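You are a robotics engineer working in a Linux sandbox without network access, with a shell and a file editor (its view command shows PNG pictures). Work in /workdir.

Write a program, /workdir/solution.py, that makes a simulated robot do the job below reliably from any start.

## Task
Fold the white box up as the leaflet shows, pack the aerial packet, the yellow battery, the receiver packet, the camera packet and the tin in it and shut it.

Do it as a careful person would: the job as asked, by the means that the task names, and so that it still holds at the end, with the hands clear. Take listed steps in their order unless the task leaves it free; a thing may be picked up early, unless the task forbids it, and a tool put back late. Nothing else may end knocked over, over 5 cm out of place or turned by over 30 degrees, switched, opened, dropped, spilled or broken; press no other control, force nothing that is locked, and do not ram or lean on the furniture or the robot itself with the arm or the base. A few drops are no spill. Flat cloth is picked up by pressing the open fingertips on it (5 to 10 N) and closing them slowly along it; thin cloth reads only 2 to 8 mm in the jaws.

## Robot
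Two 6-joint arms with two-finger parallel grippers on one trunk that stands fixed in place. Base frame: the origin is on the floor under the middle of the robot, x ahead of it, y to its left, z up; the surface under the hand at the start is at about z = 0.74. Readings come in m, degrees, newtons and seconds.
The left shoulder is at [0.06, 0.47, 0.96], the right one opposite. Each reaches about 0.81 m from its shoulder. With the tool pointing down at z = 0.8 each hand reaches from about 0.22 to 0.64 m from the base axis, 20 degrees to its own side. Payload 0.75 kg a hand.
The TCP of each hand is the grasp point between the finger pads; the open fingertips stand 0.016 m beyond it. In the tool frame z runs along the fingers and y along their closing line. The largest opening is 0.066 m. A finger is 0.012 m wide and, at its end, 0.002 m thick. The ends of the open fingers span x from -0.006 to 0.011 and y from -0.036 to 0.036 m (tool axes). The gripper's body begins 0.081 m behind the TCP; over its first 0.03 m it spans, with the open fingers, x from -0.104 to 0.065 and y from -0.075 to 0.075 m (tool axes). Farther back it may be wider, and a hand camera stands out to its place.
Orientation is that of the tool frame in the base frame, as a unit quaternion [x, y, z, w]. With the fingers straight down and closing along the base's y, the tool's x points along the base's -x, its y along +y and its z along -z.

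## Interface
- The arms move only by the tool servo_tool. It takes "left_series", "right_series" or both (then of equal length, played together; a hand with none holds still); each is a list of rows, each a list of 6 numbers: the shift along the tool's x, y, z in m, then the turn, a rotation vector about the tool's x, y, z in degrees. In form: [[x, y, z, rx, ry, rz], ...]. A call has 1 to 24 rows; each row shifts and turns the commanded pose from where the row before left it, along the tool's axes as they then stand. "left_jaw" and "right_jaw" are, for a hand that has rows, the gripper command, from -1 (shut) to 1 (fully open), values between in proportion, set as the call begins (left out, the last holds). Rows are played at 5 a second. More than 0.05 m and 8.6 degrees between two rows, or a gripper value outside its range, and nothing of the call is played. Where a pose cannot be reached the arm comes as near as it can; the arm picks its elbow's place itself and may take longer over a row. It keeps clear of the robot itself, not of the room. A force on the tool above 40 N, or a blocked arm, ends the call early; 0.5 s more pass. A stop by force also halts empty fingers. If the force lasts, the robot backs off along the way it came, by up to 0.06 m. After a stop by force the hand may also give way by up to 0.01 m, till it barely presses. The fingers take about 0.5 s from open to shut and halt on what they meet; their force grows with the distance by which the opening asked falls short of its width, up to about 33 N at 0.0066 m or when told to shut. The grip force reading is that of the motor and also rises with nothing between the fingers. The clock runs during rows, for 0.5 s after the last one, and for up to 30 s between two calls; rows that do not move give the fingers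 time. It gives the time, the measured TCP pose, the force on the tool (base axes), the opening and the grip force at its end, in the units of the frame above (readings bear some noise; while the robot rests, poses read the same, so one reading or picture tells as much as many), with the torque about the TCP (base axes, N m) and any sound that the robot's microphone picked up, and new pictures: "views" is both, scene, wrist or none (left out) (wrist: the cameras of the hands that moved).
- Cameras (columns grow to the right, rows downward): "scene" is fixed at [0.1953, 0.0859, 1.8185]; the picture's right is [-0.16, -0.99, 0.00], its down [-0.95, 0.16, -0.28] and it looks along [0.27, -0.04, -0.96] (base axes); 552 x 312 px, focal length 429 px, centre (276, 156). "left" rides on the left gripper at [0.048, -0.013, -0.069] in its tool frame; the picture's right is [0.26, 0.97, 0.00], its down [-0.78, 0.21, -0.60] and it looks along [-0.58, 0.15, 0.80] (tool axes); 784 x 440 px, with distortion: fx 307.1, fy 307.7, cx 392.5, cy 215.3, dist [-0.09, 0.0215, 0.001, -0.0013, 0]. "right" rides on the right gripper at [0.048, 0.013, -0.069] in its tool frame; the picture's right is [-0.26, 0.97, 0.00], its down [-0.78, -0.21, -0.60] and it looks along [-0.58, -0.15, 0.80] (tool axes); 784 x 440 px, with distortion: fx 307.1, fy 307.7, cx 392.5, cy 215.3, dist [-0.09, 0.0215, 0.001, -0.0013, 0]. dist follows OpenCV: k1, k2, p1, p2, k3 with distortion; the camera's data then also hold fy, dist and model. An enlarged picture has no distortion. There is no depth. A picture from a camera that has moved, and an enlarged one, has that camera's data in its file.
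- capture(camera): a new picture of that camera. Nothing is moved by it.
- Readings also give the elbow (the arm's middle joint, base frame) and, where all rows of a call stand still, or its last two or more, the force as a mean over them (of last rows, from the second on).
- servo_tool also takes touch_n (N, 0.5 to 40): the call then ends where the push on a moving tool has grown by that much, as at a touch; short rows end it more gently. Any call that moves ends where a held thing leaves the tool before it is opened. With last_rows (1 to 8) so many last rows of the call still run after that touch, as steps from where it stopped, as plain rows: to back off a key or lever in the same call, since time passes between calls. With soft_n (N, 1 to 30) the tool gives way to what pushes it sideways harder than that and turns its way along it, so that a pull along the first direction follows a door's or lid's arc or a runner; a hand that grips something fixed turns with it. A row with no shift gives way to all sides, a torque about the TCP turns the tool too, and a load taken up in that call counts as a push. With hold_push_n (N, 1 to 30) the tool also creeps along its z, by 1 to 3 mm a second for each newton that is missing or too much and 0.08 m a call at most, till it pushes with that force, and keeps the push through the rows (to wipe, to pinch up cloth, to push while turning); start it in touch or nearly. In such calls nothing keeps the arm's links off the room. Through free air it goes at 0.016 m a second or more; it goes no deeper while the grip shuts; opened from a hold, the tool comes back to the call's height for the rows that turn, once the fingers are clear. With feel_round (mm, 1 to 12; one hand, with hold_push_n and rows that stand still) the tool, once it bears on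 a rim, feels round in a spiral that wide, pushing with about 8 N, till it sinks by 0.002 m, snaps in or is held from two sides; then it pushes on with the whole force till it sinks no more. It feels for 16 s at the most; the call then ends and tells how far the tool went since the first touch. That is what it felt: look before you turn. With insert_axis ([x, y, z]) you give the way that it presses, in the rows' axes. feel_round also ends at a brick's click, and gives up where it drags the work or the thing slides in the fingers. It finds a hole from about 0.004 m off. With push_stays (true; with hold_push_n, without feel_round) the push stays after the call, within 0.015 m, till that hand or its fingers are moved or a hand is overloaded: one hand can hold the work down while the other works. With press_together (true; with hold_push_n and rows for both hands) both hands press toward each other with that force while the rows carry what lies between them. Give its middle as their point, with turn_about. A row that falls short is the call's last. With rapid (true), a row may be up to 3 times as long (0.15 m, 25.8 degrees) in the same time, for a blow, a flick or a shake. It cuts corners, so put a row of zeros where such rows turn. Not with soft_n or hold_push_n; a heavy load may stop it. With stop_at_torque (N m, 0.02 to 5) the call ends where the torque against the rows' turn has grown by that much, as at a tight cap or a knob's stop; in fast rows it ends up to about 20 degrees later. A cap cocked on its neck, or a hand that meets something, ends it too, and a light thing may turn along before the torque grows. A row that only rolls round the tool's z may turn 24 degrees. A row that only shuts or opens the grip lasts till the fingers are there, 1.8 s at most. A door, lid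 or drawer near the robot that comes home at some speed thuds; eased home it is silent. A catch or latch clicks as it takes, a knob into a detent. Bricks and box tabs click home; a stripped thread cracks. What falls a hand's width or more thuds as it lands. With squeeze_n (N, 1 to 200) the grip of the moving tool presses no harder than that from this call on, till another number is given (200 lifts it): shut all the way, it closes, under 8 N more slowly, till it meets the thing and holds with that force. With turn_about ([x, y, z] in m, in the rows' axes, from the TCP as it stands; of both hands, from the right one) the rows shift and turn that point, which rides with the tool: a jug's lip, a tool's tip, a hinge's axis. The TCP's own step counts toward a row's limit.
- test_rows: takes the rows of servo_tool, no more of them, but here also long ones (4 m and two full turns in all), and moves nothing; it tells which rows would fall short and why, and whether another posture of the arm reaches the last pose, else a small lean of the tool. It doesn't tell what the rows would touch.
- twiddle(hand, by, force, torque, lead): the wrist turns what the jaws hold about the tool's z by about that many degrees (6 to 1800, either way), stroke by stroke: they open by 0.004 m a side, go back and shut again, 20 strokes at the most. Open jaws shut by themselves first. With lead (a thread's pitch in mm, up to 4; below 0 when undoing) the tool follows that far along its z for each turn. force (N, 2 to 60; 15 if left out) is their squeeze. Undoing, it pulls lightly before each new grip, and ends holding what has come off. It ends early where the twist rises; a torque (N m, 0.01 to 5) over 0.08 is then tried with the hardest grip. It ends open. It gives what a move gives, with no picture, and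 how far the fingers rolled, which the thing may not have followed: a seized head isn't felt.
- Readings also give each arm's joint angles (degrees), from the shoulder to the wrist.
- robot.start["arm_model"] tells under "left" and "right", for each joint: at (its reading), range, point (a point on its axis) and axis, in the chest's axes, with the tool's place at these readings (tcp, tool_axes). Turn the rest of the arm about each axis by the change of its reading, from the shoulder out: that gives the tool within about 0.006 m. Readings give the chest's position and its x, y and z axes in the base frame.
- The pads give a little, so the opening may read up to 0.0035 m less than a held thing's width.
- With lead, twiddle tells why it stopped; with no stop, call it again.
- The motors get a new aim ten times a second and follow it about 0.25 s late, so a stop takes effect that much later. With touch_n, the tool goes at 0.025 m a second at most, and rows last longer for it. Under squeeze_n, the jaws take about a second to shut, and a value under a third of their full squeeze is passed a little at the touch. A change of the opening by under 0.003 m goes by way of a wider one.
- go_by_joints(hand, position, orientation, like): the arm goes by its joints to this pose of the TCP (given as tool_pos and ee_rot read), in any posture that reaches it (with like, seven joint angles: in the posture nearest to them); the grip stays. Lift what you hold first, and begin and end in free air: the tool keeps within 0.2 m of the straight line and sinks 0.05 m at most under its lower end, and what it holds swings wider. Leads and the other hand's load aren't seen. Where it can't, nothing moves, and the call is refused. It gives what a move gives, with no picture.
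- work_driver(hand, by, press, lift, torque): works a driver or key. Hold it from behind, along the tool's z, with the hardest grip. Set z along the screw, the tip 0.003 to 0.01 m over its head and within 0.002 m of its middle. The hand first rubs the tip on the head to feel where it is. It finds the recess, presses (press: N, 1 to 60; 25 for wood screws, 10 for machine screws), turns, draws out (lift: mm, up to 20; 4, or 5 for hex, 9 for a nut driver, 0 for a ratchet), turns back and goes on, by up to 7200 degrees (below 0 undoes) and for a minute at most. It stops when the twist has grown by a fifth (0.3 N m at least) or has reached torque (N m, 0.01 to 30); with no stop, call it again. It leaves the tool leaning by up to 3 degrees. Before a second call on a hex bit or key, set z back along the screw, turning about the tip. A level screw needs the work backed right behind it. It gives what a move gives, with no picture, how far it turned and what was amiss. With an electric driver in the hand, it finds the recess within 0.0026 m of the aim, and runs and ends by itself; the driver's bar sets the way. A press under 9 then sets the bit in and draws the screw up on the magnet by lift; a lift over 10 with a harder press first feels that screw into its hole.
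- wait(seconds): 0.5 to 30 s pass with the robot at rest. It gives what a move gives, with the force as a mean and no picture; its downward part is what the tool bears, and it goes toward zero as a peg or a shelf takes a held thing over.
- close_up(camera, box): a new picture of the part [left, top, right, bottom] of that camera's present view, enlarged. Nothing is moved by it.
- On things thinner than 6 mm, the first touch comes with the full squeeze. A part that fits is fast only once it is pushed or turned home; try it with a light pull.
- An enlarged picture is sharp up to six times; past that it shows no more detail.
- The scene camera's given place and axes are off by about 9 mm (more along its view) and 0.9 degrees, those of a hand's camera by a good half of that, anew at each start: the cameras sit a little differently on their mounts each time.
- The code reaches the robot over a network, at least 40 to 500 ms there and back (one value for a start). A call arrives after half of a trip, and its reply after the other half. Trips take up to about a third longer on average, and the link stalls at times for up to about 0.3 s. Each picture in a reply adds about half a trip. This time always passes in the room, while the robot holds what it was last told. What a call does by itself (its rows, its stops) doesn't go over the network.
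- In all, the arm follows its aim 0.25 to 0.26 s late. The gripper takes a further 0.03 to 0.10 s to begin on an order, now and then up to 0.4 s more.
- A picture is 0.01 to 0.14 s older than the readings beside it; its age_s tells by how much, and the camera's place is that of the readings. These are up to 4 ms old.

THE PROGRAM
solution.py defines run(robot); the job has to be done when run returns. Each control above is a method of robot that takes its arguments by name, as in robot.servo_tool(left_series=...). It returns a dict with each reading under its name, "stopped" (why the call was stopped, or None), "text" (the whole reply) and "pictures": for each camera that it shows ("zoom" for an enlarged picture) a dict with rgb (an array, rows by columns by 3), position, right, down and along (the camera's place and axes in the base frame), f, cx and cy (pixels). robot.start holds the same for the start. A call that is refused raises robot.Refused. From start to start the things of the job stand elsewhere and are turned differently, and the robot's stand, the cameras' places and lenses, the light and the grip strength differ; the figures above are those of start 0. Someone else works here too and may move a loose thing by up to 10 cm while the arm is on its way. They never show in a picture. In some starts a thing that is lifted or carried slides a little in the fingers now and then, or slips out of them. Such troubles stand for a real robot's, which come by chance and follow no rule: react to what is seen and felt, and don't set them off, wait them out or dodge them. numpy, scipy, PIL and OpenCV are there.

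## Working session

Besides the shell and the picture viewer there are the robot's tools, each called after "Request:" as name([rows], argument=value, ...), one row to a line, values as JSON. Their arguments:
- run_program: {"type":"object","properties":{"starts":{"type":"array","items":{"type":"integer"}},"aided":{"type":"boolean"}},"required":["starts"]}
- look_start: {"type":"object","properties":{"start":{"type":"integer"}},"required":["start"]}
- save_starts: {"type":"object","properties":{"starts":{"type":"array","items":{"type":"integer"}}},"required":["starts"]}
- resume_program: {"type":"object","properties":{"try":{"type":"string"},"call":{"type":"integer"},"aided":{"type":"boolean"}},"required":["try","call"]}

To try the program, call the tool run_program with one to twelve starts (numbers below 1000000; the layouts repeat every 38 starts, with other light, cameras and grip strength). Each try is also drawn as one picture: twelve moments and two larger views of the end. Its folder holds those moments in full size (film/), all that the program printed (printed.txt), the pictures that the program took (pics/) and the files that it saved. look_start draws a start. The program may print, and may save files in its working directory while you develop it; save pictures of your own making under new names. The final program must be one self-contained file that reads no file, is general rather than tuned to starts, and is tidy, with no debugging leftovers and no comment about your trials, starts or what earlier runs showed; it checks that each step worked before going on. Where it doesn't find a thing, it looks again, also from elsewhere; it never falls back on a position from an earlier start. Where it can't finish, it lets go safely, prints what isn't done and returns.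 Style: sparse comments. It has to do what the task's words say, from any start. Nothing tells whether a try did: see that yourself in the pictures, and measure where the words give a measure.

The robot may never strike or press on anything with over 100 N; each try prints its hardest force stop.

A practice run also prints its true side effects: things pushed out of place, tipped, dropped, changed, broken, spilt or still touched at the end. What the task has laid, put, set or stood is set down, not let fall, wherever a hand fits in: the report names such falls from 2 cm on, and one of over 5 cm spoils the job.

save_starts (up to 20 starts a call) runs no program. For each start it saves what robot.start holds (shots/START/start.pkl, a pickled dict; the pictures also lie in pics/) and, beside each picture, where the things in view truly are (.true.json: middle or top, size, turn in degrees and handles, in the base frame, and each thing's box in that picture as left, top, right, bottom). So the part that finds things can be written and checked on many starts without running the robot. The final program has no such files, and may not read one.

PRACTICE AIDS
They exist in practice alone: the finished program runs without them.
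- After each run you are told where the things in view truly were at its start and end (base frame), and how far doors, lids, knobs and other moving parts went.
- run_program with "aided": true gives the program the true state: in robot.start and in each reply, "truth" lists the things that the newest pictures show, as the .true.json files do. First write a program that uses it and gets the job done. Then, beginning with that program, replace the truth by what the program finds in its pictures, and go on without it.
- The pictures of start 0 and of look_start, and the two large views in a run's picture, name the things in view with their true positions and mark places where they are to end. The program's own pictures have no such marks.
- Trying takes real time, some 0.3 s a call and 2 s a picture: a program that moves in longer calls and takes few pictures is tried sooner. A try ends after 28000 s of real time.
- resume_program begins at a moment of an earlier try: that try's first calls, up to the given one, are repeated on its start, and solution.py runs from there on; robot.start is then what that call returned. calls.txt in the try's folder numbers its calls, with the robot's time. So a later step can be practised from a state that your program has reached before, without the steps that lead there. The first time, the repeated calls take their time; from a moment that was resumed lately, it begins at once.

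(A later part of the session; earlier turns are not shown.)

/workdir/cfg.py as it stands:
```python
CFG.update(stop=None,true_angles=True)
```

```bash
cd /workdir && cat fold.py
```

```text
from hand import *

# ---------------------------------------------------------------- folding
# Creases spring back, so each one is bent well past its angle.

SIDES = {1: 'far', -1: 'near'}
ENDS = {1: 'back', -1: 'front'}


def ray(angle):
    return np.array([cos(angle), sin(angle)])


class Lever:
    """Turns a panel with the pad of an open hand on its edge. Places and forces are (outward, up) from the crease."""

    def __init__(self, bench, end, name, crease, length, along, tilt, lean=8):
        self.bench, self.arm, self.name, self.length = bench, bench.arm(end), name, length
        self.crease, self.out = np.array([*crease, 0.0]), PANELS[name][2]
        self.along, self.tilt, self.lean = along, tilt, lean
        self.pivot, self.aimed, self.turned, self.push = np.array([-1.5, 0.5]), 0, 0, 0

    def tip(self):
        tip = self.bench.where(self.arm, -self.out) - self.crease
        return np.array([tip @ self.out, tip[2]])

    def force(self):
        force = self.bench.felt(self.arm)
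        return np.array([force @ self.out, force[2]])

    def pose(self, place, load=(0, 0), lean=None):
        R = shovel(self.out, lean or self.lean, self.tilt, self.along)
        return self.bench.pose(self.crease + place[0] * self.out + place[1] * Z, R, -self.out, load=load[0] * self.out + load[1] * Z)

    def arc(self, angle, push, drive, radius=None, lean=None):
        return self.pose(self.pivot + (radius or self.length) * ray(angle), drive * ray(angle + 90) - push * ray(angle), lean)

    def go(self, path, brace=0, **options):
        self.bench.press({self.arm: path}, brace=brace * self.out, **{'step': 0.005, **options})

    def hover(self, outside, height):
        self.bench.travel(self.arm, self.pose((self.length + outside, 110)), OPEN)
        self.go(self.pose((self.length + outside, height)), step=0.03, free=True)

    def meet(self, angle=0, outside=0):
        """Sets the pad against the edge, as low as the table allows."""
        u, z = (self.length + 4) * ray(angle)
        self.go([self.pose((u + outside, z + 8)), self.pose((u, z + 6))], step=0.012, free=True)
        height = z + 4
        for _ in range(8):
            self.go(self.pose((u, height)))
            above = self.tip()[1] - z
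            if above < 0.8 or above < 2.5 and self.force()[1] > 8:
                break
            height -= np.clip(above, 1, 2)
        self.pivot[1] = np.clip(above, -1, 1.5)
        self.go(self.arc(angle, 8, -3), 4)
        self.aimed = angle + 1

    def pry(self, wanted, angle):
        """Lifts the edge by friction, pushing on it with the wanted force; False if it slipped."""
        self.push, self.turned = 8, 0
        for _ in range(20):
            self.go(self.arc(self.aimed, self.push, 1), min(0.5 * self.push, 8))
            arm = self.tip() - self.pivot
            radius = np.linalg.norm(arm)
            if radius < self.length - 7.5:
                return False
            self.turned, pushed = azimuth(arm), self.force() @ arm / radius
            if self.turned > angle:
                return True
            self.push += np.clip(0.6 * (wanted - pushed), -3, 4)
            self.aimed += 4 * (pushed > wanted - 3 or self.turned > 3)
        return False

    def leave(self):
        u, z = self.tip()
        self.go([self.pose((u + 3, z + 2)), self.pose((self.length + 8, z + 2)), self.pose((self.length + 6, z + 14))],
                step=0.01, free=True)

    def swing(self, top, deep, lay):
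        """Carries the panel on to its top angle, while the pad slides onto its face."""
        def pose(angle):
            radius = self.length - deep * np.clip((angle - 40) / 35, 0, 1)
            return self.arc(angle, self.push * np.clip((75 - angle) / 40, 0, 1), 1 + angle / 40, radius, lean(angle))

        def lean(angle):
            return np.interp(angle, [60, top], [self.lean, lay])

        self.go([pose(angle) for angle in np.linspace(self.aimed + 4, top, 18)], 4, step=0.008)
        return [self.pose((self.length - deep) * ray(angle) + [0, 3], lean=lean(angle)) for angle in np.arange(top - 15, 55, -15)]

    def fold(self, top, push, dwell=0, deep=12, lay=25):
        """A first pry gives the crease a slight set, so that for the second the pad gets below the edge."""
        angles = self.bench.world.angles
        self.hover(5, 30 + self.length * sin(min(angles[self.name], 60)))
        for more in (0, 2, -2, 4, 0, -3, 2, 5):
            self.bench.look(self.arm, choices({self.name: angles[self.name] + np.arange(-8, 13, 2)}))
            angle = angles[self.name]
            if angle > 40:
                self.aimed, self.push = angle - 30, 0
                break
            self.meet(max(0, angle - 8))
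            if self.pry(10 if angle > 2.5 else push + more, max(20, angle + 5)) and angle > 2.5:
                break
            angles[self.name] = max(angle, 0.55 * (self.turned - 13))
            self.leave()
        else:
            raise Trouble(f'the {self.name} did not lift')
        back = self.swing(top, deep, lay)
        if dwell:
            self.bench.rig.wait(dwell)
        angles[self.name] = max(min(angle, top), 0.6 * top - 3)
        self.go(back + [self.pose((0.6 * self.length, 75)), self.pose((30, 110))], step=0.012, free=True)


def hold_floor(bench, end, y, force=22):
    bench.hold(bench.arm(end), (0, y), pointing(-80 * end, 42), force)


def hold_lid(bench, point):
    bench.hold(bench.arm(-1), point, pointing(68, 42), 24)


def fold_side(bench, s, top=140, dwell=20):
    bench.station(*((0, 153) if s > 0 else (153, 0)), (-70, 0))
    hold_floor(bench, 1, 22, 24)
    Lever(bench, -1, SIDES[s] + ' side', (101.5 * s, -30), 48.2, Y, 35 if s > 0 else 12).fold(top, 14 if s > 0 else 11, dwell)


def fold_ear(bench, s, end, gap):
    """One pad turns the ear in; then the other pinches it against the side, which the first one backs."""
    out, arm, name = s * X, bench.arm(end), f'{SIDES[s]} {ENDS[end]} ear'
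    angles, tilt = bench.world.angles, 38 if s > 0 else 20

    def outer(x, y, z=14):
        return bench.pose([s * x, end * y, z], shovel(out, 6, tilt, -end * Y), -out)

    def inner(x, y, width=54, z=16):
        return bench.pose([s * x, end * y, z], shovel(out, 0, tilt, -end * Y), out, width)

    bench.station(*((0, 132) if s > 0 else (128, 0)), (40 * end, 170 * end))
    hold_floor(bench, -end, -55 * end, 18)
    if angles[name] < 50:
        bench.travel(arm, outer(122, 120, 100), OPEN)
        bench.move({arm: outer(122, 120, 70)})
        bench.look(arm)
        bench.move({arm: outer(122, 120)}, step=0.02)
        bench.press({arm: [outer(*p) for p in ((100, 122), (80, 115), (66, 98), (61, 82))]}, step=0.01)
        bench.move({arm: [outer(60, 95), outer(70, 125), outer(75, 150)]}, step=0.015)
        angles[name] = 55
    else:
        bench.travel(arm, inner(76, 145, z=100), OPEN)
        bench.look(arm)
    bench.move({arm: inner(76, 145)}, jaws={arm: 54}, step=0.02)
    bench.press({arm: [inner(76, 104), inner(68, 86), inner(67, 72)]}, step=0.01)
    for x, y, width in ((67, 62, 40), (75, 50, 28), (100 - gap, 50, gap), (74, 52, 28), (66, 62, 40)):
        bench.press({arm: inner(x, y, width)}, jaws={arm: width}, step=0.004, rest=2)
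    angles[name] = 88
    bench.move({arm: [inner(66, 78, 40), inner(66, 98, 40), inner(66, 105, 40, 100)]}, step=0.015)


class Roll:
    """Rolls the front wall over its ears and pinches the tabs into their slots. Places are (inward, up) from its crease."""

    def __init__(self, bench):
        self.bench, self.arm, self.load = bench, bench.arm(-1), np.zeros(2)

    def pose(self, place, lean, width=2, load=(0, 0)):
        return self.bench.pose([0, place[0] - 81.7, place[1]], shovel(-Y, lean, 0, X), -Y, max(width, 2), [0, *load])

    def tip(self):
        return self.bench.where(self.arm, -Y)[1:] + [81.7, 0]

    def step(self, place, lean, width, brace):
        for _ in range(3):
            self.bench.press({self.arm: self.pose(place, lean, width, self.load)}, brace=-brace * Y, jaws={self.arm: width})
            miss = place - self.tip()
            self.load = np.clip(self.load + [0.9, 0.6] * miss, -16, 16)
            if (abs(miss) < [1.5, 4]).all() or np.linalg.norm(self.arm.force) > 28:
                return

    def pinch(self, height, lean, width, down=0, squeeze=200):
        opening = 1000 * self.arm.width
        self.bench.press({self.arm: self.pose((opening - 1.5, height), lean, opening, (1, -down))},
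                         jaws={self.arm: width}, step=0.004, turn=3, rest=3, squeeze_n=squeeze)

    def latch(self):
        """Pinches and rocks the two walls, and strokes the inner one down with a light grip, till both tabs click."""
        rig, clicks = self.bench.rig, self.bench.rig.clicks
        for down in (8, 12, 15):
            for pinch in ((24, 0, 20), (20, 0, 0), (20, -8, 0), (20, 4, 0), (20, -8, 0), (20, 2, 0),
                          (20, 2, 0, 0, 7), (10, 2, 0, down, 7), (10, 2, 20)):
                self.pinch(*pinch)
                if rig.clicks > clicks + 1:
                    return True
        return False

    def edge_height(self):
        R, p = panel_frame('inner', self.bench.world.angles)
        return (R @ [0, -182.7, 0] + p)[2]

    def get_under(self):
        bench, arm, angles = self.bench, self.arm, self.bench.world.angles
        if angles['front'] > 35:
            bench.travel(arm, self.pose((-70, 130), 30), 0)
            bench.move({arm: self.pose((-60, 70), 45)})
            return
        lever = Lever(bench, -1, 'front', (0, -81.7), 101, X, 0)
        lever.hover(5, 30 + self.edge_height())
        for more in (0, 2, -2, 4, None):
            bench.look(arm, choices({'front': [angles['front']], 'rim': range(0, 44, 3), 'inner': [0]}))
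            if self.edge_height() > 9:
                break
            if more is None:
                raise Trouble('the front wall did not lift')
            lever.meet(max(0, math.degrees(self.edge_height() / 101) - 2))
            lever.pry(13 + more, 35)
            angles['rim'] = max(angles['rim'], 0.7 * (lever.turned - 10))
            lever.leave()
        bench.move({arm: [self.pose((-125, 70), 30), self.pose((-125, 25), 45), self.pose((-118, 11), 45)]}, jaws={arm: 0}, step=0.02)
        bench.move({arm: self.pose((-108, 7), 45)}, step=0.004)
        bench.press({arm: [self.pose((-100, 5.5), 45)] + [self.pose(78 * ray(180 - angle) + [0, 1.5], 45) for angle in (5, 20, 35, 50)]},
                    step=0.01)

    def run(self):
        bench, arm = self.bench, self.arm
        bench.station(0, 0)
        hold_floor(bench, 1, 45)
        self.get_under()
        bench.world.angles.update(front=55, rim=45, inner=20)
        for angle in (65, 80, 92):
            self.step(76 * ray(180 - angle) + [0, 1.5], 45, 56, 3)
        # Pressed fully upright, the front wall would jam the ears before the rim has pushed them down.
        for front, rolled, radius in ((85, 36, 30), (88, 50, 29), (89, 65, 28), (89, 80, 28), (89, 92, 28), (86, 95, 28),
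                                      (89, 102, 29), (90, 118, 31), (90, 135, 32), (90, 150, 33)):
            up = 180 - front
            leading = [0, 1.5] + 47.9 * ray(up) + 6.9 * ray(up - min(90, 0.85 * rolled))
            leading += radius * ray(up - rolled) + 1.5 * ray(up - rolled + 90)
            backing = [0, 1.5] + np.interp(rolled, [45, 90, 135, 150], [36, 33, 25, 20]) * ray(up) + 1.8 * ray(up + 90)
            self.step(leading, azimuth(leading - backing), min(OPEN, np.linalg.norm(leading - backing)), 5)
            if np.linalg.norm(arm.force) > 35:
                raise Trouble('the inner wall is stuck')
        if self.latch():
            bench.world.angles.update({'front': 90, 'rim': 80, 'inner': 100, 'near side': 89, 'far side': 89,
                                       'near front ear': 90, 'far front ear': 90})
        else:
            bench.world.angles.update(front=52, rim=40, inner=60)
        self.pinch(self.tip()[1], 0, 20)
        place = self.tip() + [5, 0]
        bench.press({arm: self.pose(place, 0, 32)}, jaws={arm: 32}, rest=3)
        bench.move({arm: self.pose(place + [0, 90], 0, 32)})


def fold_wing(bench, s, top=150, dwell=5):
    bench.station(*((0, 141) if s > 0 else (141, 0)), (205, 290))
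    hold_lid(bench, (0, 200))
    Lever(bench, 1, SIDES[s] + ' wing', (97.1 * s, 245), 40.3, -Y, 35 if s > 0 else 12).fold(top, 15 if s > 0 else 13, dwell, deep=10)


def fold_flap(bench, top=100):
    """The flap keeps some spring: that is what holds the lid shut."""
    bench.station(0, 0)
    hold_lid(bench, (-14, 208))
    Lever(bench, 1, 'flap', (25, 282.6), 40.2, X, 5, 14).fold(top, 17, deep=10, lay=20)


class Lid:
    """Raises and shuts the lid. Places are (y, z) in the middle plane of the box."""

    def __init__(self, bench):
        self.bench, self.rear, self.front = bench, bench.arm(1), bench.arm(-1)

    def behind(self, place, lean, width=0, load=(0, 0)):
        return self.bench.pose([0, *place], shovel(Y, lean, 0, X), -Y, width, [0, *load])

    def before(self, place, lean, width=0, load=(0, 0)):
        return self.bench.pose([0, *place], shovel(-Y, lean, 0, X), -Y, width, [0, *load])

    def free_spot(self):
        world = self.bench.world
        taken = np.vstack([world.to_box(thing.edges())[:, :2] for thing in world.things.values()])
        spots = np.array([(x, y) for x in range(-40, 41, 2) for y in range(-30, 1, 5)])
        room = np.linalg.norm((spots[:, None] - taken) * [1, 0.7], axis=2).min(1)
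        room[[any(thing.covers(world.to_base([*spot, 0])) for thing in world.things.values()) for spot in spots]] = 0
        return spots[(np.minimum(room, 20) - 0.03 * abs(spots - [0, -20]).sum(1)).argmax()]

    def lift(self):
        """The lid's crease is the weaker one, so the back wall needs a finger of its own, wedged under the lid's hinge."""
        bench, rear, angles = self.bench, self.rear, self.bench.world.angles
        bench.station(0, 0)
        bench.survey(-1, [0, 0, 20])
        bench.hold(self.front, self.free_spot(), pointing(-90, -20), 24)
        if angles['back'] + angles['lid'] < 20:
            lever = Lever(bench, 1, 'lid', (0, 129.6), 154.5, X, 0)
            lever.hover(36, 60 + 150 * sin(angles['lid']))
            bench.look(rear)
            lever.meet(max(0, angles['lid'] - 2), 30)
            if not lever.pry(10, 30):
                raise Trouble('the lid did not lift')
            lever.swing(70, 8, 15)
            angles['lid'] = 30
            lever.go([lever.pose(p, lean=12) for p in (146 * ray(55), 146 * ray(40), (165, 100), (175, 160))], step=0.02, free=True)
        else:
            bench.travel(rear, self.behind((340, 170), 20))
        bench.move({rear: [self.behind((320, 120), 40), self.behind((290, 58), 62)]}, jaws={rear: 0}, step=0.02)
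        bench.press({rear: [self.behind(*p) for p in (((245, 58), 62), ((215, 108), 65), ((168, 138), 65), ((140, 46), 62),
                                                      ((141, 30), 52), ((140, 6), 47), ((121, 7), 47))]}, step=0.015)
        for angle in (25, 45, 60):
            load = 4.5 * np.array([-sin(angle), 0.5 * cos(angle)])
            pose = self.behind(37 * ray(angle) + [81.6, 1.5], np.interp(angle, [10, 50], [47, 60]), load=load)
            bench.press({rear: pose}, brace=-0.6 * load[0] * Y)
        angles.update(back=27, lid=36)
        bench.move({rear: [self.behind((125, 18), 54), self.behind((150, 20), 54)]}, step=0.015)
        bench.park(self.front)

    def on_flap(self, lid, flap):
        hinge = np.array([80.6, 47.7]) + 153 * ray(90 + lid)
        return hinge + 26 * ray(90 + lid + flap) + 1.5 * ray(lid + flap)

    def shut(self):
        """The rear hand stands the back wall up and lays the lid over; a front fingertip tucks the flap in."""
        bench, rear, front = self.bench, self.rear, self.front
        bench.travel(front, self.before((-125, 110), 50), 0)
        bench.look(front, choices({'back': range(16, 44, 4), 'lid': range(24, 52, 4)}))
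        bench.move({front: [self.before((-105, 42), 50), self.before((-84, 42), 50)]}, step=0.02)
        bench.move({rear: [self.behind((175, 30), 60), self.behind((185, 22), 72, OPEN)]}, jaws={rear: OPEN}, step=0.02)
        for place, lean, push in (((135, 18), 72, 0), ((120, 20), 73, 2), ((108, 24), 75, 4), ((96, 28), 77, 6), ((83, 31), 78, 6),
                                  ((83, 33), 55, 6), ((83, 34), 35, 6), ((87, 35), 35, 0)):
            bench.press({rear: self.behind(place, lean, OPEN, (-push, -2 * (lean < 50))),
                         front: self.before((-84, 42), 50, load=(0.8 * push, 0))}, turn=4)
        bench.move({front: [self.before((-125, 44), 50), self.before((-120, 130), 63, 36), self.before(self.on_flap(56, 52), 63, 36)]},
                   jaws={front: 36}, step=0.02)
        for place, push, lean in ((self.on_flap(69, 52), 0, 35), (self.on_flap(69, 72), 3, 35), (self.on_flap(70, 88), 6, 34),
                                  (self.on_flap(71, 97), 8, 33), ((-66, 70), 11, 32), ((-66, 62), 11, 28), ((-66, 55), 11, 24)):
            bench.press({front: self.before(place, 63, 36, (push, -1 - 2 * (push > 10))),
                         rear: self.behind((85, 35), lean, OPEN, (-0.7 * push, -2))}, step=0.004, turn=4)
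        bench.press({front: self.before((-74, 57), 63, 36), rear: self.behind((87, 34), 23, OPEN, (0, -4))}, step=0.004)
        bench.move({front: [self.before((-95, 70), 60, 36), self.before((-100, 110), 40)]}, step=0.015)
        bench.press({front: [self.before((-55, 95), 40), self.before((-55, 56), 40, load=(0, -4)), self.before((-55, 51), 40, load=(0, -10))]},
                    jaws={front: 0})
        bench.world.angles.update(back=88, lid=92, flap=88)
        bench.move({rear: [self.behind((95, 45), 19, OPEN), self.behind((100, 110), 19, OPEN)]}, step=0.015)
        bench.move({front: [self.before((-55, 58), 40), self.before((-55, 120), 40)]}, step=0.01)
        bench.park(rear)
```

```bash
cd /workdir && cat pack.py main.py dev.py
```

```text
from fold import *

# ---------------------------------------------------------------- the things

SLOTS = {'aerial packet': (-7, 0), 'yellow battery': (56, -25), 'receiver packet': (-56, -29), 'camera packet': (-56, 36),
         'tin': (56, 42)}


class Packer:
    """Finds, moves and packs the things. Places are in the base frame, in millimetres."""

    def __init__(self, bench):
        self.bench, self.world, self.things = bench, bench.world, bench.world.things

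    def note(self, view):
        seen = self.world.spot_things(view)
        self.things.update(seen)
        return seen

    def search(self, names):
        """Looks over the table, from more and more places, till these things have shown."""
        bench, missing = self.bench, set(names)
        for x, y in ((430, 330), (430, 130), (540, 250), (340, 420), (520, 430), (330, 200), (620, 100)):
            for arm in sorted(bench.rig.arms.values(), key=lambda a: sum(SIGN[a.side] * self.things[k].centre[1]
                                                                         for k in missing if k in self.things)):
                if missing:
                    bench.park(*(a for a in bench.rig.arms.values() if a is not arm))
                    missing -= set(self.note(bench.wide_view(arm, (x, -y * SIGN[arm.side]))))
        if missing:
            raise Trouble('not found: ' + ', '.join(missing))

    def close_look(self, arm, name, toward):
        bench, centre = self.bench, self.things[name].centre
        outward = np.cross(rz(bench.bearing(arm, centre)) @ X, Z)
        bench.park(*(a for a in bench.rig.arms.values() if a is not arm))
        bench.travel(arm, bench.gaze(arm, centre, 200, lambda more: spin(outward, more) @ pointing(toward, 0)), OPEN)
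        view = bench.shoot(arm)
        if abs(self.world.to_box(centre)[:2]).max() < 100 and self.world.angles['front'] > 45:
            bench.track(view)
        return name in self.note(view)

    def obstacles(self, name):
        points = [thing.edges() for other, thing in self.things.items() if other != name]
        card = np.vstack([np.linspace(shape, np.roll(shape, 1, 0), 20).reshape(-1, 3) for shape in outlines(self.world.angles).values()])
        points += [self.world.to_base(card[card[:, 2] > 20])]
        points += [np.c_[self.bench.leaflet[::4] + [0.3 * h, 0], np.full(len(self.bench.leaflet[::4]), 1000 * TABLE + h)]
                   for h in range(0, 260, 25)]
        return np.vstack(points)

    @staticmethod
    def grasp(centre, height, toward, tilt):
        R = pointing(toward, tilt)
        tip = centre + rz(toward) @ [8 * sin(tilt), 0, 6.5 - height / 2 + 5 * abs(sin(tilt))]
        return tip / 1000 - R @ TIP, R

    @staticmethod
    def cost(arm, pose, width, obstacles):
        if not all(within_reach(arm.side, (pose[0] + height * Z, pose[1]), 32) for height in (0, 0.075)):
            return np.inf
        q, balls = inverse(arm.side, pose), 1000 * hull(arm.side, pose, width / 1000)
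        room = (np.linalg.norm(balls[:, None, :3] - obstacles, axis=2) - balls[:, 3:]).min()
        stand = (np.hypot(np.maximum(balls[:, 0] - 175, 0), np.maximum(balls[:, 2] - 835, 0)) - balls[:, 3]).min()
        if room < -7 or stand < 12:
            return np.inf
        return 3 * max(0, 6 - room) + max(0, 48 - q[2]) + 0.06 * abs(q[5]) + 0.05 * abs(q[3])

    def plan(self, name, places):
        """The cheapest way to take a thing to one of the places(arm, turn), each a cost, a point and the tool's azimuth."""
        thing, obstacles, best = self.things[name], self.obstacles(name), (np.inf, None)
        turns = range(0, 360, 20) if thing.round else (0, 180) + (90, 270) * int(thing.size[0] < 56)
        for arm in self.bench.rig.arms.values():
            for turn in turns:
                width = thing.size[1 if turn % 180 == 0 else 0]
                for tilt in (0, 8, 16, 24, 32, 40, 46, -8):
                    take = self.grasp(thing.centre, thing.size[2], thing.yaw + turn, tilt)
                    first, opening = min((self.cost(arm, take, w, obstacles) + 0.4 * (OPEN - w) + 0.3 * abs(tilt), w)
                                         for w in np.minimum(OPEN, width + np.array([40, 22, 12])))
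                    for extra, point, toward in places(arm, 0 if thing.round else turn) if first < best[0] else ():
                        if first + extra < best[0]:
                            put = self.grasp(point + thing.size[2] / 2 * Z, thing.size[2], toward, tilt)
                            total = first + extra + self.cost(arm, put, width + 6, obstacles)
                            best = min(best, (total, (arm, turn, take, opening, width, put, point, toward)), key=lambda c: c[0])
        return best[1]

    def carry(self, arm, pose, height):
        poses = [forward(arm.side, q) for q in np.linspace(arm.q, inverse(arm.side, (pose[0] + height * Z, pose[1])), 10)]
        return self.bench.rig.move({arm: [(np.r_[p[:2], pose[0][2] + height], R) for p, R in poses[1:]]}, step=0.03)

    def lower(self, arm, pose):
        """Goes down to a pose, taking out the arm's error on the way; returns why it was stopped, or None."""
        for height in (0.026, 0.026, 0.006):
            stop = self.bench.rig.move({arm: (pose[0] + height * Z, pose[1])}, step=0.015)
            if stop:
                return stop
        for _ in range(2):
            stop = self.bench.rig.move({arm: pose}, step=0.004)
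            if stop or arm.pose[0][2] < pose[0][2] + 0.001 or arm.feel()[2] > 6:
                return stop

    def transfer(self, name, places):
        """Looks at a thing closely, takes it and sets it down at one of the places; False if there is no way to."""
        bench, rig = self.bench, self.bench.rig
        for _ in range(4):
            plan = self.plan(name, places)
            if plan is None:
                return False
            before = self.things[name]
            if not self.close_look(plan[0], name, before.yaw + plan[1]):
                self.search([name])
            elif np.linalg.norm(self.things[name].centre - before.centre) < 30:
                break
        plan = self.plan(name, places)
        if plan is None:
            return False
        arm, turn, take, opening, width, put, point, toward = plan
        thing, height = self.things[name], 0.064 if self.world.angles['front'] > 45 else 0.04
        bench.park(*(a for a in rig.arms.values() if a is not arm))
        rig.travel(arm, (take[0] + 0.075 * Z, take[1]))
        bench.move({arm: arm.goal}, jaws={arm: opening}, rest=2)
        stop = self.lower(arm, take) or rig.move({arm: take}, jaws={arm: 0}, rest=4, free=False)
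        if stop or abs(1000 * arm.width - width + 1) > 5:
            raise Trouble(f'the {name} was not gripped')
        stop = rig.move({arm: (take[0] + height * Z, take[1])}, step=0.02) or self.carry(arm, put, height)
        stop = stop or self.lower(arm, put)
        if stop and 1000 * arm.width > width - 8:
            put, point, toward = take, thing.centre - thing.size[2] / 2 * Z, thing.yaw + turn
            rig.move({arm: (np.r_[arm.goal[0][:2], put[0][2] + height], arm.goal[1])}, step=0.02)
            self.carry(arm, put, height)
            self.lower(arm, put)
        elif 1000 * arm.width < width - 8:
            point = np.r_[1000 * arm.pose[0][:2], 1000 * TABLE]
        self.things[name] = Thing(name, point + thing.size[2] / 2 * Z, toward - turn, thing.size)
        rig.move({arm: arm.goal}, jaws={arm: width + 7}, rest=3, free=False)
        bench.rise(arm, 110)
        if not self.close_look(arm, name, toward):
            self.search([name])
        return True

    def work_area(self):
        """The cells of the table that the blank and the fingers at its edges will need."""
        world, home = self.world, self.bench.home
        back = home(min(398, self.bench.room_behind([(153, -70), (153, 0), (150, 135), (150, -135)], 35)))
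        area = np.any([world.footprint(place, 15) for place in np.linspace(world.place, back, 8)], axis=0)
        area |= world.footprint(back, 48) | world.footprint(home(402), 48)
        across, along = np.moveaxis((GRID[..., :2] - home()[:2]) @ world.mirror[:2, :2], -1, 0)
        return area | (abs(across + 15) < 70) & (along > -290) & (along < 365)

    def in_area(self, area, points):
        i, j = np.round((points[:, :2] - GRID[0, 0, :2]) / CELL).astype(int).T
        return area[np.clip(i, 0, area.shape[0] - 1), np.clip(j, 0, area.shape[1] - 1)].any()

    def table_places(self, name, area):
        """Free spots on either side where a thing may lie with its length toward the shoulder."""
        thing, spots = self.things[name], {}
        others = np.vstack([other.edges() for other in self.things.values() if other is not thing])
        for arm in self.bench.rig.arms.values():
            found = []
            for x, y in ((x, y) for x in range(320, 530, 20) for y in range(260, 490, 20)):
                point = np.array([x, -y * SIGN[arm.side], 1000 * TABLE])
                for yaw in self.bench.bearing(arm, point) + np.array([0, -35, 35]):
                    edges = Thing(name, point, yaw, thing.size).edges()
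                    room = np.linalg.norm(edges[:, None, :2] - others[:, :2], axis=2).min()
                    if room > 14 and edges[:, 0].min() > 280 and edges[:, 0].max() < 565 and abs(edges[:, 1]).max() < 505 \
                            and not self.in_area(area, edges):
                        found.append((max(0, 45 - room) + 0.03 * np.linalg.norm(point - thing.centre) + 0.05 * max(0, y - 420), point, yaw))
            spots[arm] = sorted(found, key=lambda c: c[0])[:12]
        return lambda arm, turn: [(cost, point, yaw + turn + flip) for cost, point, yaw in spots[arm] for flip in (0, 180)]

    def slot(self, name):
        x, y = SLOTS[name]
        return np.array([x if name == 'aerial packet' else x * self.world.mirror[1, 1], y, CARD])

    def slot_places(self, name):
        return lambda arm, turn: [(0, self.world.to_base(self.slot(name)), self.world.place[2] + toward)
                                  for toward in (90, -90) if turn % 180 == 0]

    def inside(self, name):
        x, y, _ = self.world.to_box(self.things[name].corners()).T
        return abs(x).max() < 89 and y.min() > -67 and y.max() < 74

    def packed(self, name):
        thing = self.things[name]
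        askew = 0 if thing.round else abs(wrap(2 * (thing.yaw - self.world.place[2] - 90))) / 2
        return self.inside(name) and np.linalg.norm((self.world.to_box(thing.centre) - self.slot(name))[:2]) < 10 and askew < 12

    def attempt(self, action):
        try:
            action()
        except Trouble as trouble:
            print('Trying again:', trouble)
            self.bench.retreat()

    def clear(self):
        """Lays aside the things that are in the way of the folding."""
        area = self.work_area()
        for _ in range(12):
            names = [name for name, thing in self.things.items() if self.in_area(area, thing.edges())]
            if not names:
                return
            self.attempt(lambda: any(self.transfer(name, self.table_places(name, self.work_area_with_margin(area))) for name in names))
        raise Trouble('no room could be made for the folding')

    @staticmethod
    def work_area_with_margin(area):
        return cv2.dilate(area.astype(np.uint8), np.ones((5, 5), np.uint8)) > 0

    def pack_one(self, name):
        if not self.transfer(name, self.slot_places(name)):
            if not self.transfer(name, self.table_places(name, self.world.footprint(self.world.place, 45))):
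                raise Trouble(f'the {name} cannot be reached')

    def pack(self):
        self.bench.park(*self.bench.rig.arms.values())
        self.bench.station(0, 0)
        tries = dict.fromkeys(SLOTS, 0)
        for _ in range(20):
            names = [name for name in SLOTS if not (self.packed(name) or tries[name] > 2 and self.inside(name))]
            if not names:
                self.bench.park(self.bench.arm(1))
                view = self.bench.top_view(-1, [0, 0, 20], 280)
                self.bench.track(view)
                self.search(set(SLOTS) - set(self.note(view)))
                if all(map(self.inside, SLOTS)):
                    return
                continue
            name = min(names, key=lambda k: (tries[k] > 4, not self.inside(k)))
            tries[name] += 1
            self.attempt(lambda: self.pack_one(name))
        raise Trouble('not all things could be packed')
from pack import *

# ---------------------------------------------------------------- the job

class Job:
    def __init__(self, robot):
        self.bench = Bench(robot)
        self.packer = Packer(self.bench)
        self.angles = self.bench.world.angles

    def ensure(self, done, act, measure, tries=4):
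        """Acts and measures till the result is there."""
        for attempt in range(tries):
            if done():
                return
            try:
                act(attempt)
            except Trouble as trouble:
                print('Trying again:', trouble)
                self.bench.retreat()
            measure()
        if not done():
            raise Trouble('it would not stay')

    def find(self):
        self.bench.calibrate()
        self.packer.search(SLOTS)

    def measure_side(self, s):
        self.bench.survey(-1, [45 * s, -30, 40], choices({SIDES[s] + ' side': range(0, 100, 4)}))

    def sides(self):
        for s, side in SIDES.items():
            self.ensure(lambda: self.angles[side + ' side'] > 70, lambda _: fold_side(self.bench, s), lambda: self.measure_side(s))

    def ears(self):
        for end in (-1, 1):
            for s, side in SIDES.items():
                name = f'{side} {ENDS[end]} ear'
                options = choices({side + ' side': range(62, 95, 4), name: range(0, 130, 6)})
                self.ensure(lambda: self.angles[name] > 74, lambda attempt: fold_ear(self.bench, s, end, 16 - 3 * attempt),
                            lambda: self.bench.survey(end, [45 * s, 70 * end, 30], options))

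    def front(self):
        for s, side in SIDES.items():
            self.ensure(lambda: self.angles[side + ' side'] > 78, lambda _: fold_side(self.bench, s, 92, 2), lambda: self.measure_side(s))
        options = [dict(front=a, rim=min(b, 45), inner=max(0, b - 45)) for a in range(0, 70, 6) for b in range(0, 130, 12)]
        options += [dict(front=90, rim=80, inner=b) for b in range(20, 101, 10)]
        self.ensure(lambda: self.angles['front'] > 84 and self.angles['rim'] + self.angles['inner'] > 168,
                    lambda _: Roll(self.bench).run(), lambda: self.bench.survey(-1, [0, -70, 30], options))

    def wings(self):
        for s, side in SIDES.items():
            name = side + ' wing'
            self.ensure(lambda: self.angles[name] > 82, lambda attempt: fold_wing(self.bench, s, 150 + 3 * attempt),
                        lambda: self.bench.survey(1, [40 * s, 220, 30], choices({name: range(0, 116, 4)})))

    def flap(self):
        self.ensure(lambda: self.angles['flap'] > 42, lambda _: fold_flap(self.bench),
                    lambda: self.bench.survey(1, [0, 260, 20], choices({'flap': range(0, 100, 4)})))

    def lid(self):
        def act(_):
            lid = Lid(self.bench)
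            if self.angles['back'] < 20:
                lid.lift()
            lid.shut()

        options = choices({'back': range(0, 91, 6), 'lid': range(0, 97, 6)})
        self.ensure(lambda: self.angles['back'] + self.angles['lid'] > 172, act, lambda: self.bench.survey(-1, [0, -20, 50], options), 1)

    def steps(self):
        return [('find the blank and the things', self.find), ('make room for the folding', self.packer.clear),
                ('fold the sides up', self.sides), ('turn the ears in', self.ears), ('lock the front wall', self.front),
                ('fold the wings up', self.wings), ('fold the flap up', self.flap), ('pack the things', self.packer.pack),
                ('shut the lid', self.lid)]


def run(robot):
    job = Job(robot)
    steps = job.steps()
    try:
        while steps:
            steps[0][1]()
            steps.pop(0)
        print('The box is folded, packed and shut.')
    except (Trouble, robot.Refused) as trouble:
        print(f'Stopped ({trouble}). Not done:', ', '.join(what for what, _ in steps))
    job.bench.retreat()
    job.bench.park(*job.bench.rig.arms.values())
from main import *
import pickle,os,hashlib,traceback,time,copy
np.set_printoptions(precision=1,suppress=True,linewidth=200)
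CFG=dict(stop=None,first=None,true_angles=False,verbose=1)
exec(open('/workdir/cfg.py').read())
def I(v): return '['+' '.join(f'{x:.0f}' for x in np.ravel(v))+']'
def short(k): return ''.join(w[0] for w in k.split()).upper() if ' ' in k else k
class Spy:
    def __init__(s,robot):
        s.robot,s.Refused,s.start=robot,robot.Refused,robot.start; s.n=0; s.last=robot.start; s.t=robot.start['t']; s.truth=robot.start.get('truth') or []; s.log=open('log.txt','w'); s.shots=[]; s.job=None; s.fmax=0
    def say(s,*a,loud=False):
        line=f'{s.n:4d} '+' '.join(str(x) for x in a); s.log.write(line+'\n'); s.log.flush()
        if loud and (MOCK or 'FAILED' in line or 'DONE' in line): print(line)
    def __getattr__(s,name):
        def call(**k):
            try: r=getattr(s.robot,name)(**k)
            except s.Refused as e:
                s.n+=1; s.say('REFUSED',name,str(e)[:150],loud=True); raise
            s.n+=1
            if 't' in r: s.last=r; s.t=r['t']
            if r.get('truth'): s.truth=r['truth']
            if r.get('stopped'): s.say('!!',r['stopped'][:100],loud='left the tool' not in r['stopped'])
            for l in r['text'].split('\n'):
                if 'heard' in l or 'out of reach' in l: s.say('>>',l[:140],loud=True)
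            return r
        return call
    def names(s):
        flip=s.job.bench.world.mirror[1,1]<0
        TN={'front':'front wall','rim':'wall top','inner':'inner wall','back':'back wall','lid':'lid','flap':'lid flap'}
        for a,b in (('near','right' if flip else 'left'),('far','left' if flip else 'right')):
            for c,d in (('side','side'),('front ear','front ear'),('back ear','back ear'),('wing','lid wing')): TN[a+' '+c]=b+' '+d
        return TN
    def angles(s):
        now={t['name'][10:]:t['now'] for t in s.truth if 'now' in t}
        return {k:now[v] for k,v in s.names().items() if v in now}
    def box(s):
        for t in s.truth:
            if t['name']=='white box': return np.array([t['centre'][0]*1000,t['centre'][1]*1000,(t['yaw']+90)%180-90])
    def key(s): return '/workdir/ck/'+hashlib.md5(repr([round(s.last['t'],1),np.round(s.last['left_tool_pos'],3).tolist(),np.round(s.last['right_tool_pos'],3).tolist()]).encode()).hexdigest()[:12]+'.pkl'
    def save(s,what):
        j=s.job; b=j.bench; w=b.world; b.rig.wait(0.5)
        st=dict(n=s.n,stage=s.stage,world={k:v for k,v in vars(w).items() if k not in('rig','things')},things={k:(t.name,t.centre,t.yaw,t.size) for k,t in w.things.items()},
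            bench={k:(v.side if isinstance(v,Arm) else v) for k,v in vars(b).items() if k not in('rig','world')},arms={k:vars(a) for k,a in b.rig.arms.items()},
            job={k:v for k,v in vars(j).items() if k not in ('bench','packer','angles')})
        pickle.dump(st,open(s.key(),'wb')); s.say('CK',what,f't={s.t:.0f}'); pickle.dump(s.shots,open('shots.pkl','wb'))
    def load(s):
        st=pickle.load(open(s.key(),'rb')); j=s.job; b=j.bench; w=b.world; s.n=st['n']
        w.angles.update(st['world'].pop('angles')); vars(w).update(st['world']); w.things.update({k:Thing(*t) for k,t in st['things'].items()})
        vars(b).update(st['bench']); b.holder=b.rig.arms.get(b.holder); vars(j).update(st['job'])
        for k,a in b.rig.arms.items(): vars(a).update(st['arms'][k])
        return st['stage']
SPY=None
def after(cls,name):
    def deco(f):
        old=getattr(cls,name)
        def new(self,*a,**k):
            r=old(self,*a,**k); f(self,r,*a,**k); return r
        setattr(cls,name,new)
    return deco
def before(cls,name):
    def deco(f):
        old=getattr(cls,name)
        def new(self,*a,**k):
            f(self,*a,**k); return old(self,*a,**k)
        setattr(cls,name,new)
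    return deco
def angs(d): return ' '.join(f'{short(k)}={v:.0f}' for k,v in d.items() if abs(v)>0.5)
@after(Bench,'shoot')
def _(b,v,arm):
    w=b.world; caller=[f.name for f in traceback.extract_stack()[:-2] if f.name not in('new','<lambda>')][-3:]
    SPY.shots.append(copy.deepcopy(dict(n=SPY.n,side=v.side,joints=v.joints,width=v.width,balls=v.balls,caller=caller,world={k:x for k,x in vars(w).items() if k not in('rig','things')},truth=SPY.truth,angles=SPY.angles(),box=SPY.box())))
    SPY.say('shot',v.side[0],'/'.join(caller),'true',angs(SPY.angles()))
@after(World,'fit')
def _(w,f,view,*a,**k):
    if CFG['verbose']>1: SPY.say(f'  fit {f.share:.2f} {f.count}')
@after(World,'accept')
def _(w,r,f):
    T=SPY.angles(); tb=SPY.box()
    SPY.say(f'  accept {f.share:.2f} {f.count} place',w.place,'err',w.place-tb if tb is not None else '',' '.join(f'{short(k)}={w.angles[k]:.0f}'+(f'({T[k]:.0f})' if k in T else '') for k in f.free))
@after(Bench,'track')
def _(b,r,*a,**k):
    if not r: SPY.say('  TRACK FAILED',loud=True)
@after(Bench,'survey')
def _(b,r,end,target,options=None):
    T=SPY.angles(); w=b.world; names=list(options[0]) if options else []
    SPY.say('survey',' '.join(f'{short(k)}={w.angles[k]:.0f}'+(f'({T[k]:.0f})' if k in T else '') for k in names),'<<<'*any(abs(w.angles[k]-T.get(k,w.angles[k]))>4 for k in names))
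    if CFG['true_angles']: w.angles.update(T)
@before(World,'scan')
def _(w,view,options): SPY.shots[-1]['options']=options
@before(Bench,'slide')
def _(b,goal): SPY.say('slide',b.world.place,'->',goal)
@after(Bench,'hold')
def _(b,r,arm,*a,**k): SPY.say('hold',arm.side[0],I(b.where(arm)),'down',round(b.down),I(b.felt(arm)))
@after(Bench,'move')
def _(b,r,paths,*a,**k):
    if CFG['verbose']: SPY.say('   ',' | '.join(f"{x.side[0]} {I(b.where(x))} w{1000*x.width:.0f} F{I(b.felt(x))} raw{np.linalg.norm(x.force):.0f}" for x in b.rig.arms.values() if x in paths or x is b.holder),angs(SPY.angles()))
@after(Lever,'pry')
def _(l,r,*a): SPY.say('pry',l.name,a,r,f'turned {l.turned:.0f} push {l.push:.0f}',angs(SPY.angles()),loud=not r)
@after(Packer,'note')
def _(p,seen,view):
    T={t['name']:t for t in SPY.truth}
    SPY.say('  things',' | '.join(f"{k[:3]} {I(t.centre[:2])}{t.yaw:.0f}"+(f" e{I(t.centre[:2]-1000*np.array(T[k]['centre'][:2]))}{wrap(2*(t.yaw-T[k]['yaw']))/2:.0f}" if k in T else '')+'*'*int(t.size[1]<t.size[2]) for k,t in seen.items()))
@after(Packer,'transfer')
def _(p,r,name,*a,**k): SPY.say('transfer',name,r,I(p.world.to_box(p.things[name].centre)),loud=True)
@before(Job,'ensure')
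def _(j,done,*a,**k):
    if not done(): SPY.save('ensure')
@before(Packer,'attempt')
def _(p,*a,**k): SPY.save('attempt')
_print=print
def print(*a):
    if a and str(a[0]).startswith('Trying'): SPY.say(*a)
    if MOCK or not str(a[0]).startswith('Trying'): _print(*a)
def run(robot):
    global SPY
    SPY=spy=Spy(robot); spy.job=job=Job(spy); steps=job.steps(); i=0
    if robot.start['t']>0.5: i=spy.load()
    if CFG['first'] is not None: i=CFG['first']
    try:
        for spy.stage in range(i,len(steps) if CFG['stop'] is None else CFG['stop']):
            spy.say('==',steps[spy.stage][0],f't={spy.t:.0f}',loud=True)
            if spy.stage: spy.save('stage')
            steps[spy.stage][1]()
        spy.stage+=1; spy.save('end'); spy.say('DONE',f't={spy.t:.0f}',loud=True)
    except Exception as e:
        spy.say('FAILED',repr(e),' < '.join(f'{f.name}:{f.lineno}' for f in traceback.extract_tb(e.__traceback__)[::-1] if f.name not in('new','<lambda>')),loud=True)
        if MOCK and not isinstance(e,Trouble): raise
    pickle.dump(spy.shots,open('shots.pkl','wb'))
    job.bench.retreat(); job.bench.park(*job.bench.rig.arms.values())
MOCK=False
```

```bash
cd /workdir && cat mock.py off.py t5.py t6.py lg.sh; ls runs | tail -20
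```

```text
"""dry run on a kinematic stand-in, vision bypassed: python3 mock.py START... [-v]"""
import types,sys,json,io,contextlib
import dev
from dev import *
dev.MOCK=True; CFG.update(stop=None,first=None,true_angles=False)
class Refused(Exception): pass
LEAF={26:525}
def layout(n):
    T={}
    for c in ('left','right','scene'): T.update({t['name']:t for t in json.load(open(f'/workdir/shots/{n}/pics/000_{c}.true.json'))['things']})
    T.update(json.load(open('/workdir/extra.json')).get(str(n),{}))
    return T
class Mock:
    Refused=Refused
    def __init__(s,n):
        s.start=pickle.load(open(f'/workdir/shots/{n}/start.pkl','rb')); s.T=layout(n); s.num=n; s.seen=set()
        s.a={h:types.SimpleNamespace(pose=Arm(h,s.start).pose,q=Arm(h,s.start).q,width=0.066) for h in SIGN}; s.t=0; s.n=0; s.pics=0
    def rep(s):
        r=dict(s.start); s.n+=1; r['t']=s.t; r['stopped']=None; r['text']='t:'
        for h,a in s.a.items():
            r[h+'_tool_pos']=list(a.pose[0]); r[h+'_ee_rot']=list(Rotation.from_matrix(a.pose[1]).as_quat()); r[h+'_joint angles']=list(np.insert(a.q,2,0)); r[h+'_width']=a.width
        return r
    def chk(s,h):
        a=s.a[h]; q=inverse(h,a.pose,a.q); w=[]
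        if q is None: w.append('unreachable')
        else:
            if (q<LIMITS[:,0]+2).any() or (q>LIMITS[:,1]-2).any(): w.append(f'limit {I(q)}')
            if abs(q-a.q).max()>35 and s.servo: w.append(f'singular {I(q)}')
            if q[2]<31: w.append(f'stretched {q[2]:.0f}')
            a.q=q
        B={k:hull(k,x.pose,x.width) for k,x in s.a.items()}; c=clearance(B['left'],B['right'])
        if c<0.008: w.append(f'hands {c*1000:.0f}')
        b=B[h][:8]
        if (b[:,2]-b[:,3]).min()<TABLE+0.003: w.append('table')
        bb=B[h]; d=np.hypot(np.maximum(bb[:,0]-0.175,0),np.maximum(bb[:,2]-0.835,0))-bb[:,3]
        if d.min()<0.006: w.append(f'platform {d.min()*1000:.0f}')
        if not w: return
        where=[f'{f.name}:{f.lineno}' for f in traceback.extract_stack() if f.filename.split('/')[-1] in('fold.py','pack.py','hand.py') and f.name not in('move','press','go','<lambda>')][-3:]
        key=(tuple(where),h,tuple(x.split()[0] for x in w))
        if key not in s.seen: sys.stderr.write(f'  {s.num}: call {s.n} {h} {w} {where}\n')
        s.seen.add(key)
    def servo_tool(s,**k):
        s.servo=True; n=0
        for i in range(24):
            for h,a in s.a.items():
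                rows=k.get(h+'_series') or []
                if h+'_jaw' in k:
                    a.width=0.033*(k[h+'_jaw']+1)
                    f=[f for f,_ in traceback.walk_stack(None) if f.f_code.co_name=='transfer' and 'width' in f.f_locals] if a.width<0.001 and i==0 else []
                    if f: a.width=f[0].f_locals['width']/1000; k.pop(h+'_jaw')
                if i<len(rows):
                    n=i+1; r=np.array(rows[i]); assert np.linalg.norm(r[:3])<=0.05 and np.linalg.norm(r[3:])<=8.6
                    a.pose=(a.pose[0]+a.pose[1]@r[:3],a.pose[1]@rexp(np.radians(r[3:]))); s.chk(h)
        s.t+=.8+.2*n
        return s.rep()
    def go_by_joints(s,hand,position,orientation,like=None):
        s.servo=False; a=s.a[hand]; a.pose=(np.array(position),Rotation.from_quat(orientation).as_matrix()); a.q=inverse(hand,a.pose) if inverse(hand,a.pose) is not None else a.q; s.chk(hand); s.t+=2; return s.rep()
    def wait(s,seconds): s.t+=seconds; return s.rep()
    def capture(s,camera): s.pics+=1; return s.rep()
Arm.lag=lambda s,q,h:np.zeros(6); Arm.STIFFNESS=np.full(6,1e9); Arm.feel=lambda s,p=None:-s.load
Spy.save=lambda s,w:None
def fit(w,view,doubt=None,angles=None,guess=None,skip=()):
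    a={**w.angles,**(angles or {})}
    return types.SimpleNamespace(good=True,share=1,count=100,change=np.zeros(21),cover=np.eye(21),angles=a,free=[],spread={k:1 for k in NAMES})
World.fit=fit
def scan(w,view,names,*a,**k):
    f=fit(w,view)
    for k in names[0]:
        if f.angles[k]>45 or k in('inner','rim') and f.angles['front']>45: f.angles[k]={'front':90,'rim':80,'inner':100,'flap':52,'back':88,'lid':92}.get(k,85)
    return f
_scan=World.scan
World.scan=scan
def search(w,view):
    if M.found: return w.place.copy()
    b=M.T['white box']; return np.array([b['centre'][0]*1000,b['centre'][1]*1000,(b['yaw']+90)%180-90])
World.search=search
_fb=Bench.find_box
def fb(b,arm,mirrors=None):
    v=_fb(b,arm,[np.diag([1.,-1 if M.num in(24,30) else 1,1])]); M.found=True; return v
Bench.find_box=fb
def adj(b,v): b.world.mounts[v.side]=given_mount(v.side); b.world.clearest[v.side]=48; b.world.tints[v.side]=0
Bench.adjust_camera=adj
def foot(w,v):
    x=max([LEAF.get(M.num,590)]+[t['centre'][0]*1000+60 for k,t in M.T.items() if k in SIZES and -0.22<t['centre'][1]<0.16])
    return np.array([(x,y) for y in range(-200,120,4)],float)
World.leaflet_foot=foot
def spot(w,view):
    out={}; pose=w.camera(view)
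    for k in SIZES:
        if k in w.things: t=w.things[k]
        elif k in M.T: t=Thing(k,np.array(M.T[k]['centre'])*1000,M.T[k]['yaw'],SIZES[k])
        else: print('no truth for',k); t=Thing(k,(400,450 if k in list(SIZES)[::2][:2] or 'cam' in k else -450,751),0,SIZES[k])
        if view.shows(view.project(t.corners(),pose)).all() and ((t.corners()-pose[0])@pose[1][:,2]>0).all(): out[k]=t
    return out
World.spot_things=spot
if __name__=='__main__':
    os.makedirs('/tmp/mock',exist_ok=True); os.chdir('/tmp/mock')
    for n in [int(a) for a in sys.argv[1:] if a.isdigit()]:
        M=Mock(n); M.found=False; buf=io.StringIO(); t0=time.time()
        with contextlib.redirect_stdout(sys.stdout if '-v' in sys.argv else buf): dev.run(M)
        print(n,'calls',M.n,'time',round(M.t),'pictures',M.pics,f'cpu {time.time()-t0:.0f}',[l[:150] for l in buf.getvalue().split('\n') if 'FAILED' in l or 'again' in l or 'no truth' in l][:4],'transfers',buf.getvalue().count('transfer'))
"""offline helpers"""
import sys,pickle,glob,json,types,copy,time
from main import *
np.set_printoptions(precision=1,suppress=True,linewidth=190)
def load(run):
    run=glob.glob(f'/workdir/runs/{run}')[0]; S=pickle.load(open(run+'/shots.pkl','rb'))
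    P=sorted(p for p in glob.glob(run+'/pics/*.png') if '/000_' not in p and 'scene' not in p); P.sort(key=lambda p:int(p.split('/')[-1].split('_')[0]))
    for s,p in zip(S,P[len(P)-len(S):]): s['file']=p; s['run']=run.split('/')[-1]; assert s['side'] in p,(p,s['n'])
    return {s['n']:s for s in S}
def restore(s):
    j=json.load(open(s['file'][:-3]+'json')); j=j.get('camera',j); bgr=cv2.imread(s['file'])
    pic=dict(j,rgb=bgr[...,::-1]); v=View(pic,types.SimpleNamespace(side=s['side'],joints=s['joints'],width=s['width'])); v.balls=s['balls']; v.bgr=bgr
    w=World(types.SimpleNamespace(arms={})); vars(w).update(copy.deepcopy(s['world'])); v.mask_fingers(w.mounts.get(v.side) or given_mount(v.side))
    return w,v
def draw(v,f=None,scale=1,text=''):
    o=cv2.resize(v.bgr,None,fx=scale,fy=scale,interpolation=cv2.INTER_CUBIC)
    if f is not None and hasattr(f,'hits'):
        for u,h in zip(f.edges.pixels,f.hits): cv2.circle(o,(int((u[0]+.5)*scale),int((u[1]+.5)*scale)),1+(scale>1),(0,200,0) if h else (0,0,255),-1)
    cv2.putText(o,text,(5,o.shape[0]-10),0,0.6,(0,255,255),1); return o
def grid(ims,cols,scale=1,name='/workdir/v/a.png'):
    ims=[cv2.resize(i,None,fx=scale,fy=scale,interpolation=cv2.INTER_AREA) for i in ims]
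    while len(ims)%cols: ims.append(ims[0]*0)
    cv2.imwrite(name,np.vstack([np.hstack(ims[i:i+cols]) for i in range(0,len(ims),cols)]))
# offline statistics of scans over runs: python3 t5.py RUN...
from off import *
import collections, multiprocessing
def short(k): return ''.join(w[0] for w in k.split()).upper() if ' ' in k else k
def job(run):
    S=load(run); out=[]
    for n,s in S.items():
        if 'options' not in s: continue
        w,v=restore(s); sv='survey' in s['caller']; w.loosen(*((1,.3) if sv else (1,.3)))
        f=w.scan(v,s['options']); T=s['angles']
        out.append((run,n,sv,f.share,f.count,{k:(f.angles[k],T[k]) for k in s['options'][0] if k in T}))
    return out
if __name__=='__main__':
    runs=[r.split('/')[-1] for a in sys.argv[1:] if a[0]!='-' for r in sorted(glob.glob('runs/'+a))]
    R=sum(multiprocessing.Pool(2).map(job,runs),[]); E=collections.defaultdict(list); Sh=collections.defaultdict(list)
    for run,n,sv,share,count,A in R:
        for k,(a,t) in A.items():
            key=(k.split()[-1],'survey' if sv else 'look'); E[key].append(a-t); Sh[key].append(share)
        if share<0.36 or any(abs(a-t)>(5 if sv else 2) for a,t in A.values()):
            if '-q' not in sys.argv: print(run,n,f'{share:.2f} {count}',' '.join(f'{short(k)}={a:.0f}({t:.0f})' for k,(a,t) in A.items()))
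    for k in sorted(E): e=np.array(E[k]); print(k,len(e),f'med {np.median(e):.1f} mad {np.median(abs(e-np.median(e))):.1f} p90 {np.percentile(abs(e),90):.1f} share {np.median(Sh[k]):.2f} min {min(Sh[k]):.2f}')
# draw scans: t6.py RUN:N ...  (add t to draw the true angles' fit)
from off import *
ims=[]; C={}
for a in sys.argv[1:]:
    run,n=a.split(':'); true=n.endswith('t'); n=int(n.strip('t')); S=C.setdefault(run,None) or load(run); C[run]=S; s=S[n]
    w,v=restore(s); w.loosen(1,.3); names=list(s['options'][0]) if 'options' in s else []
    f=w.fit(v,dict.fromkeys(names,1),s['angles']) if true or not names else w.scan(v,s['options'])
    ims.append(draw(v,f,text=f'{a} {f.share:.2f} sup {f.edges.support(1.5):.0f} '+' '.join(f"{k[:9]}={f.angles[k]:.0f}({s['angles'].get(k,np.nan):.0f})" for k in names)))
grid(ims,2,1)
#!/bin/bash
# lg.sh RUN FROM TO [names regex to keep]: part of a log
awk -v a=$2 -v b=$3 '$1>=a && $1<=b' runs/$1/log.txt | python3 -c "
import sys,re
keep=sys.argv[1]
for l in sys.stdin:
    l=re.sub(r'\b([A-Za-z]+)=(-?\d+)(?=\s)',lambda m:m.group(0) if re.fullmatch(keep,m.group(1)) or 'accept' in l or 'survey ' in l else '',l)
    l=re.sub(r' raw(\d+)',lambda m:' raw'+m.group(1) if int(m.group(1))>27 else '',l)
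    if len(sys.argv)>2: l=re.sub(r'([lr]) \[[-0-9 ]*\] w0 F(\[[-0-9 ]*\])',r'\1\2',l)
    print(re.sub(' +',' ',l.strip())[:170])
" "${4:-.*}" $5
052_start9
053_start9
054_start12
054_start24
054_start26
054_start28
054_start31
054_start33
054_start4
054_start6
055_start24
055_start33
055_start4
055_start9
056_start13
056_start20
056_start24
056_start31
056_start4
056_start9
```

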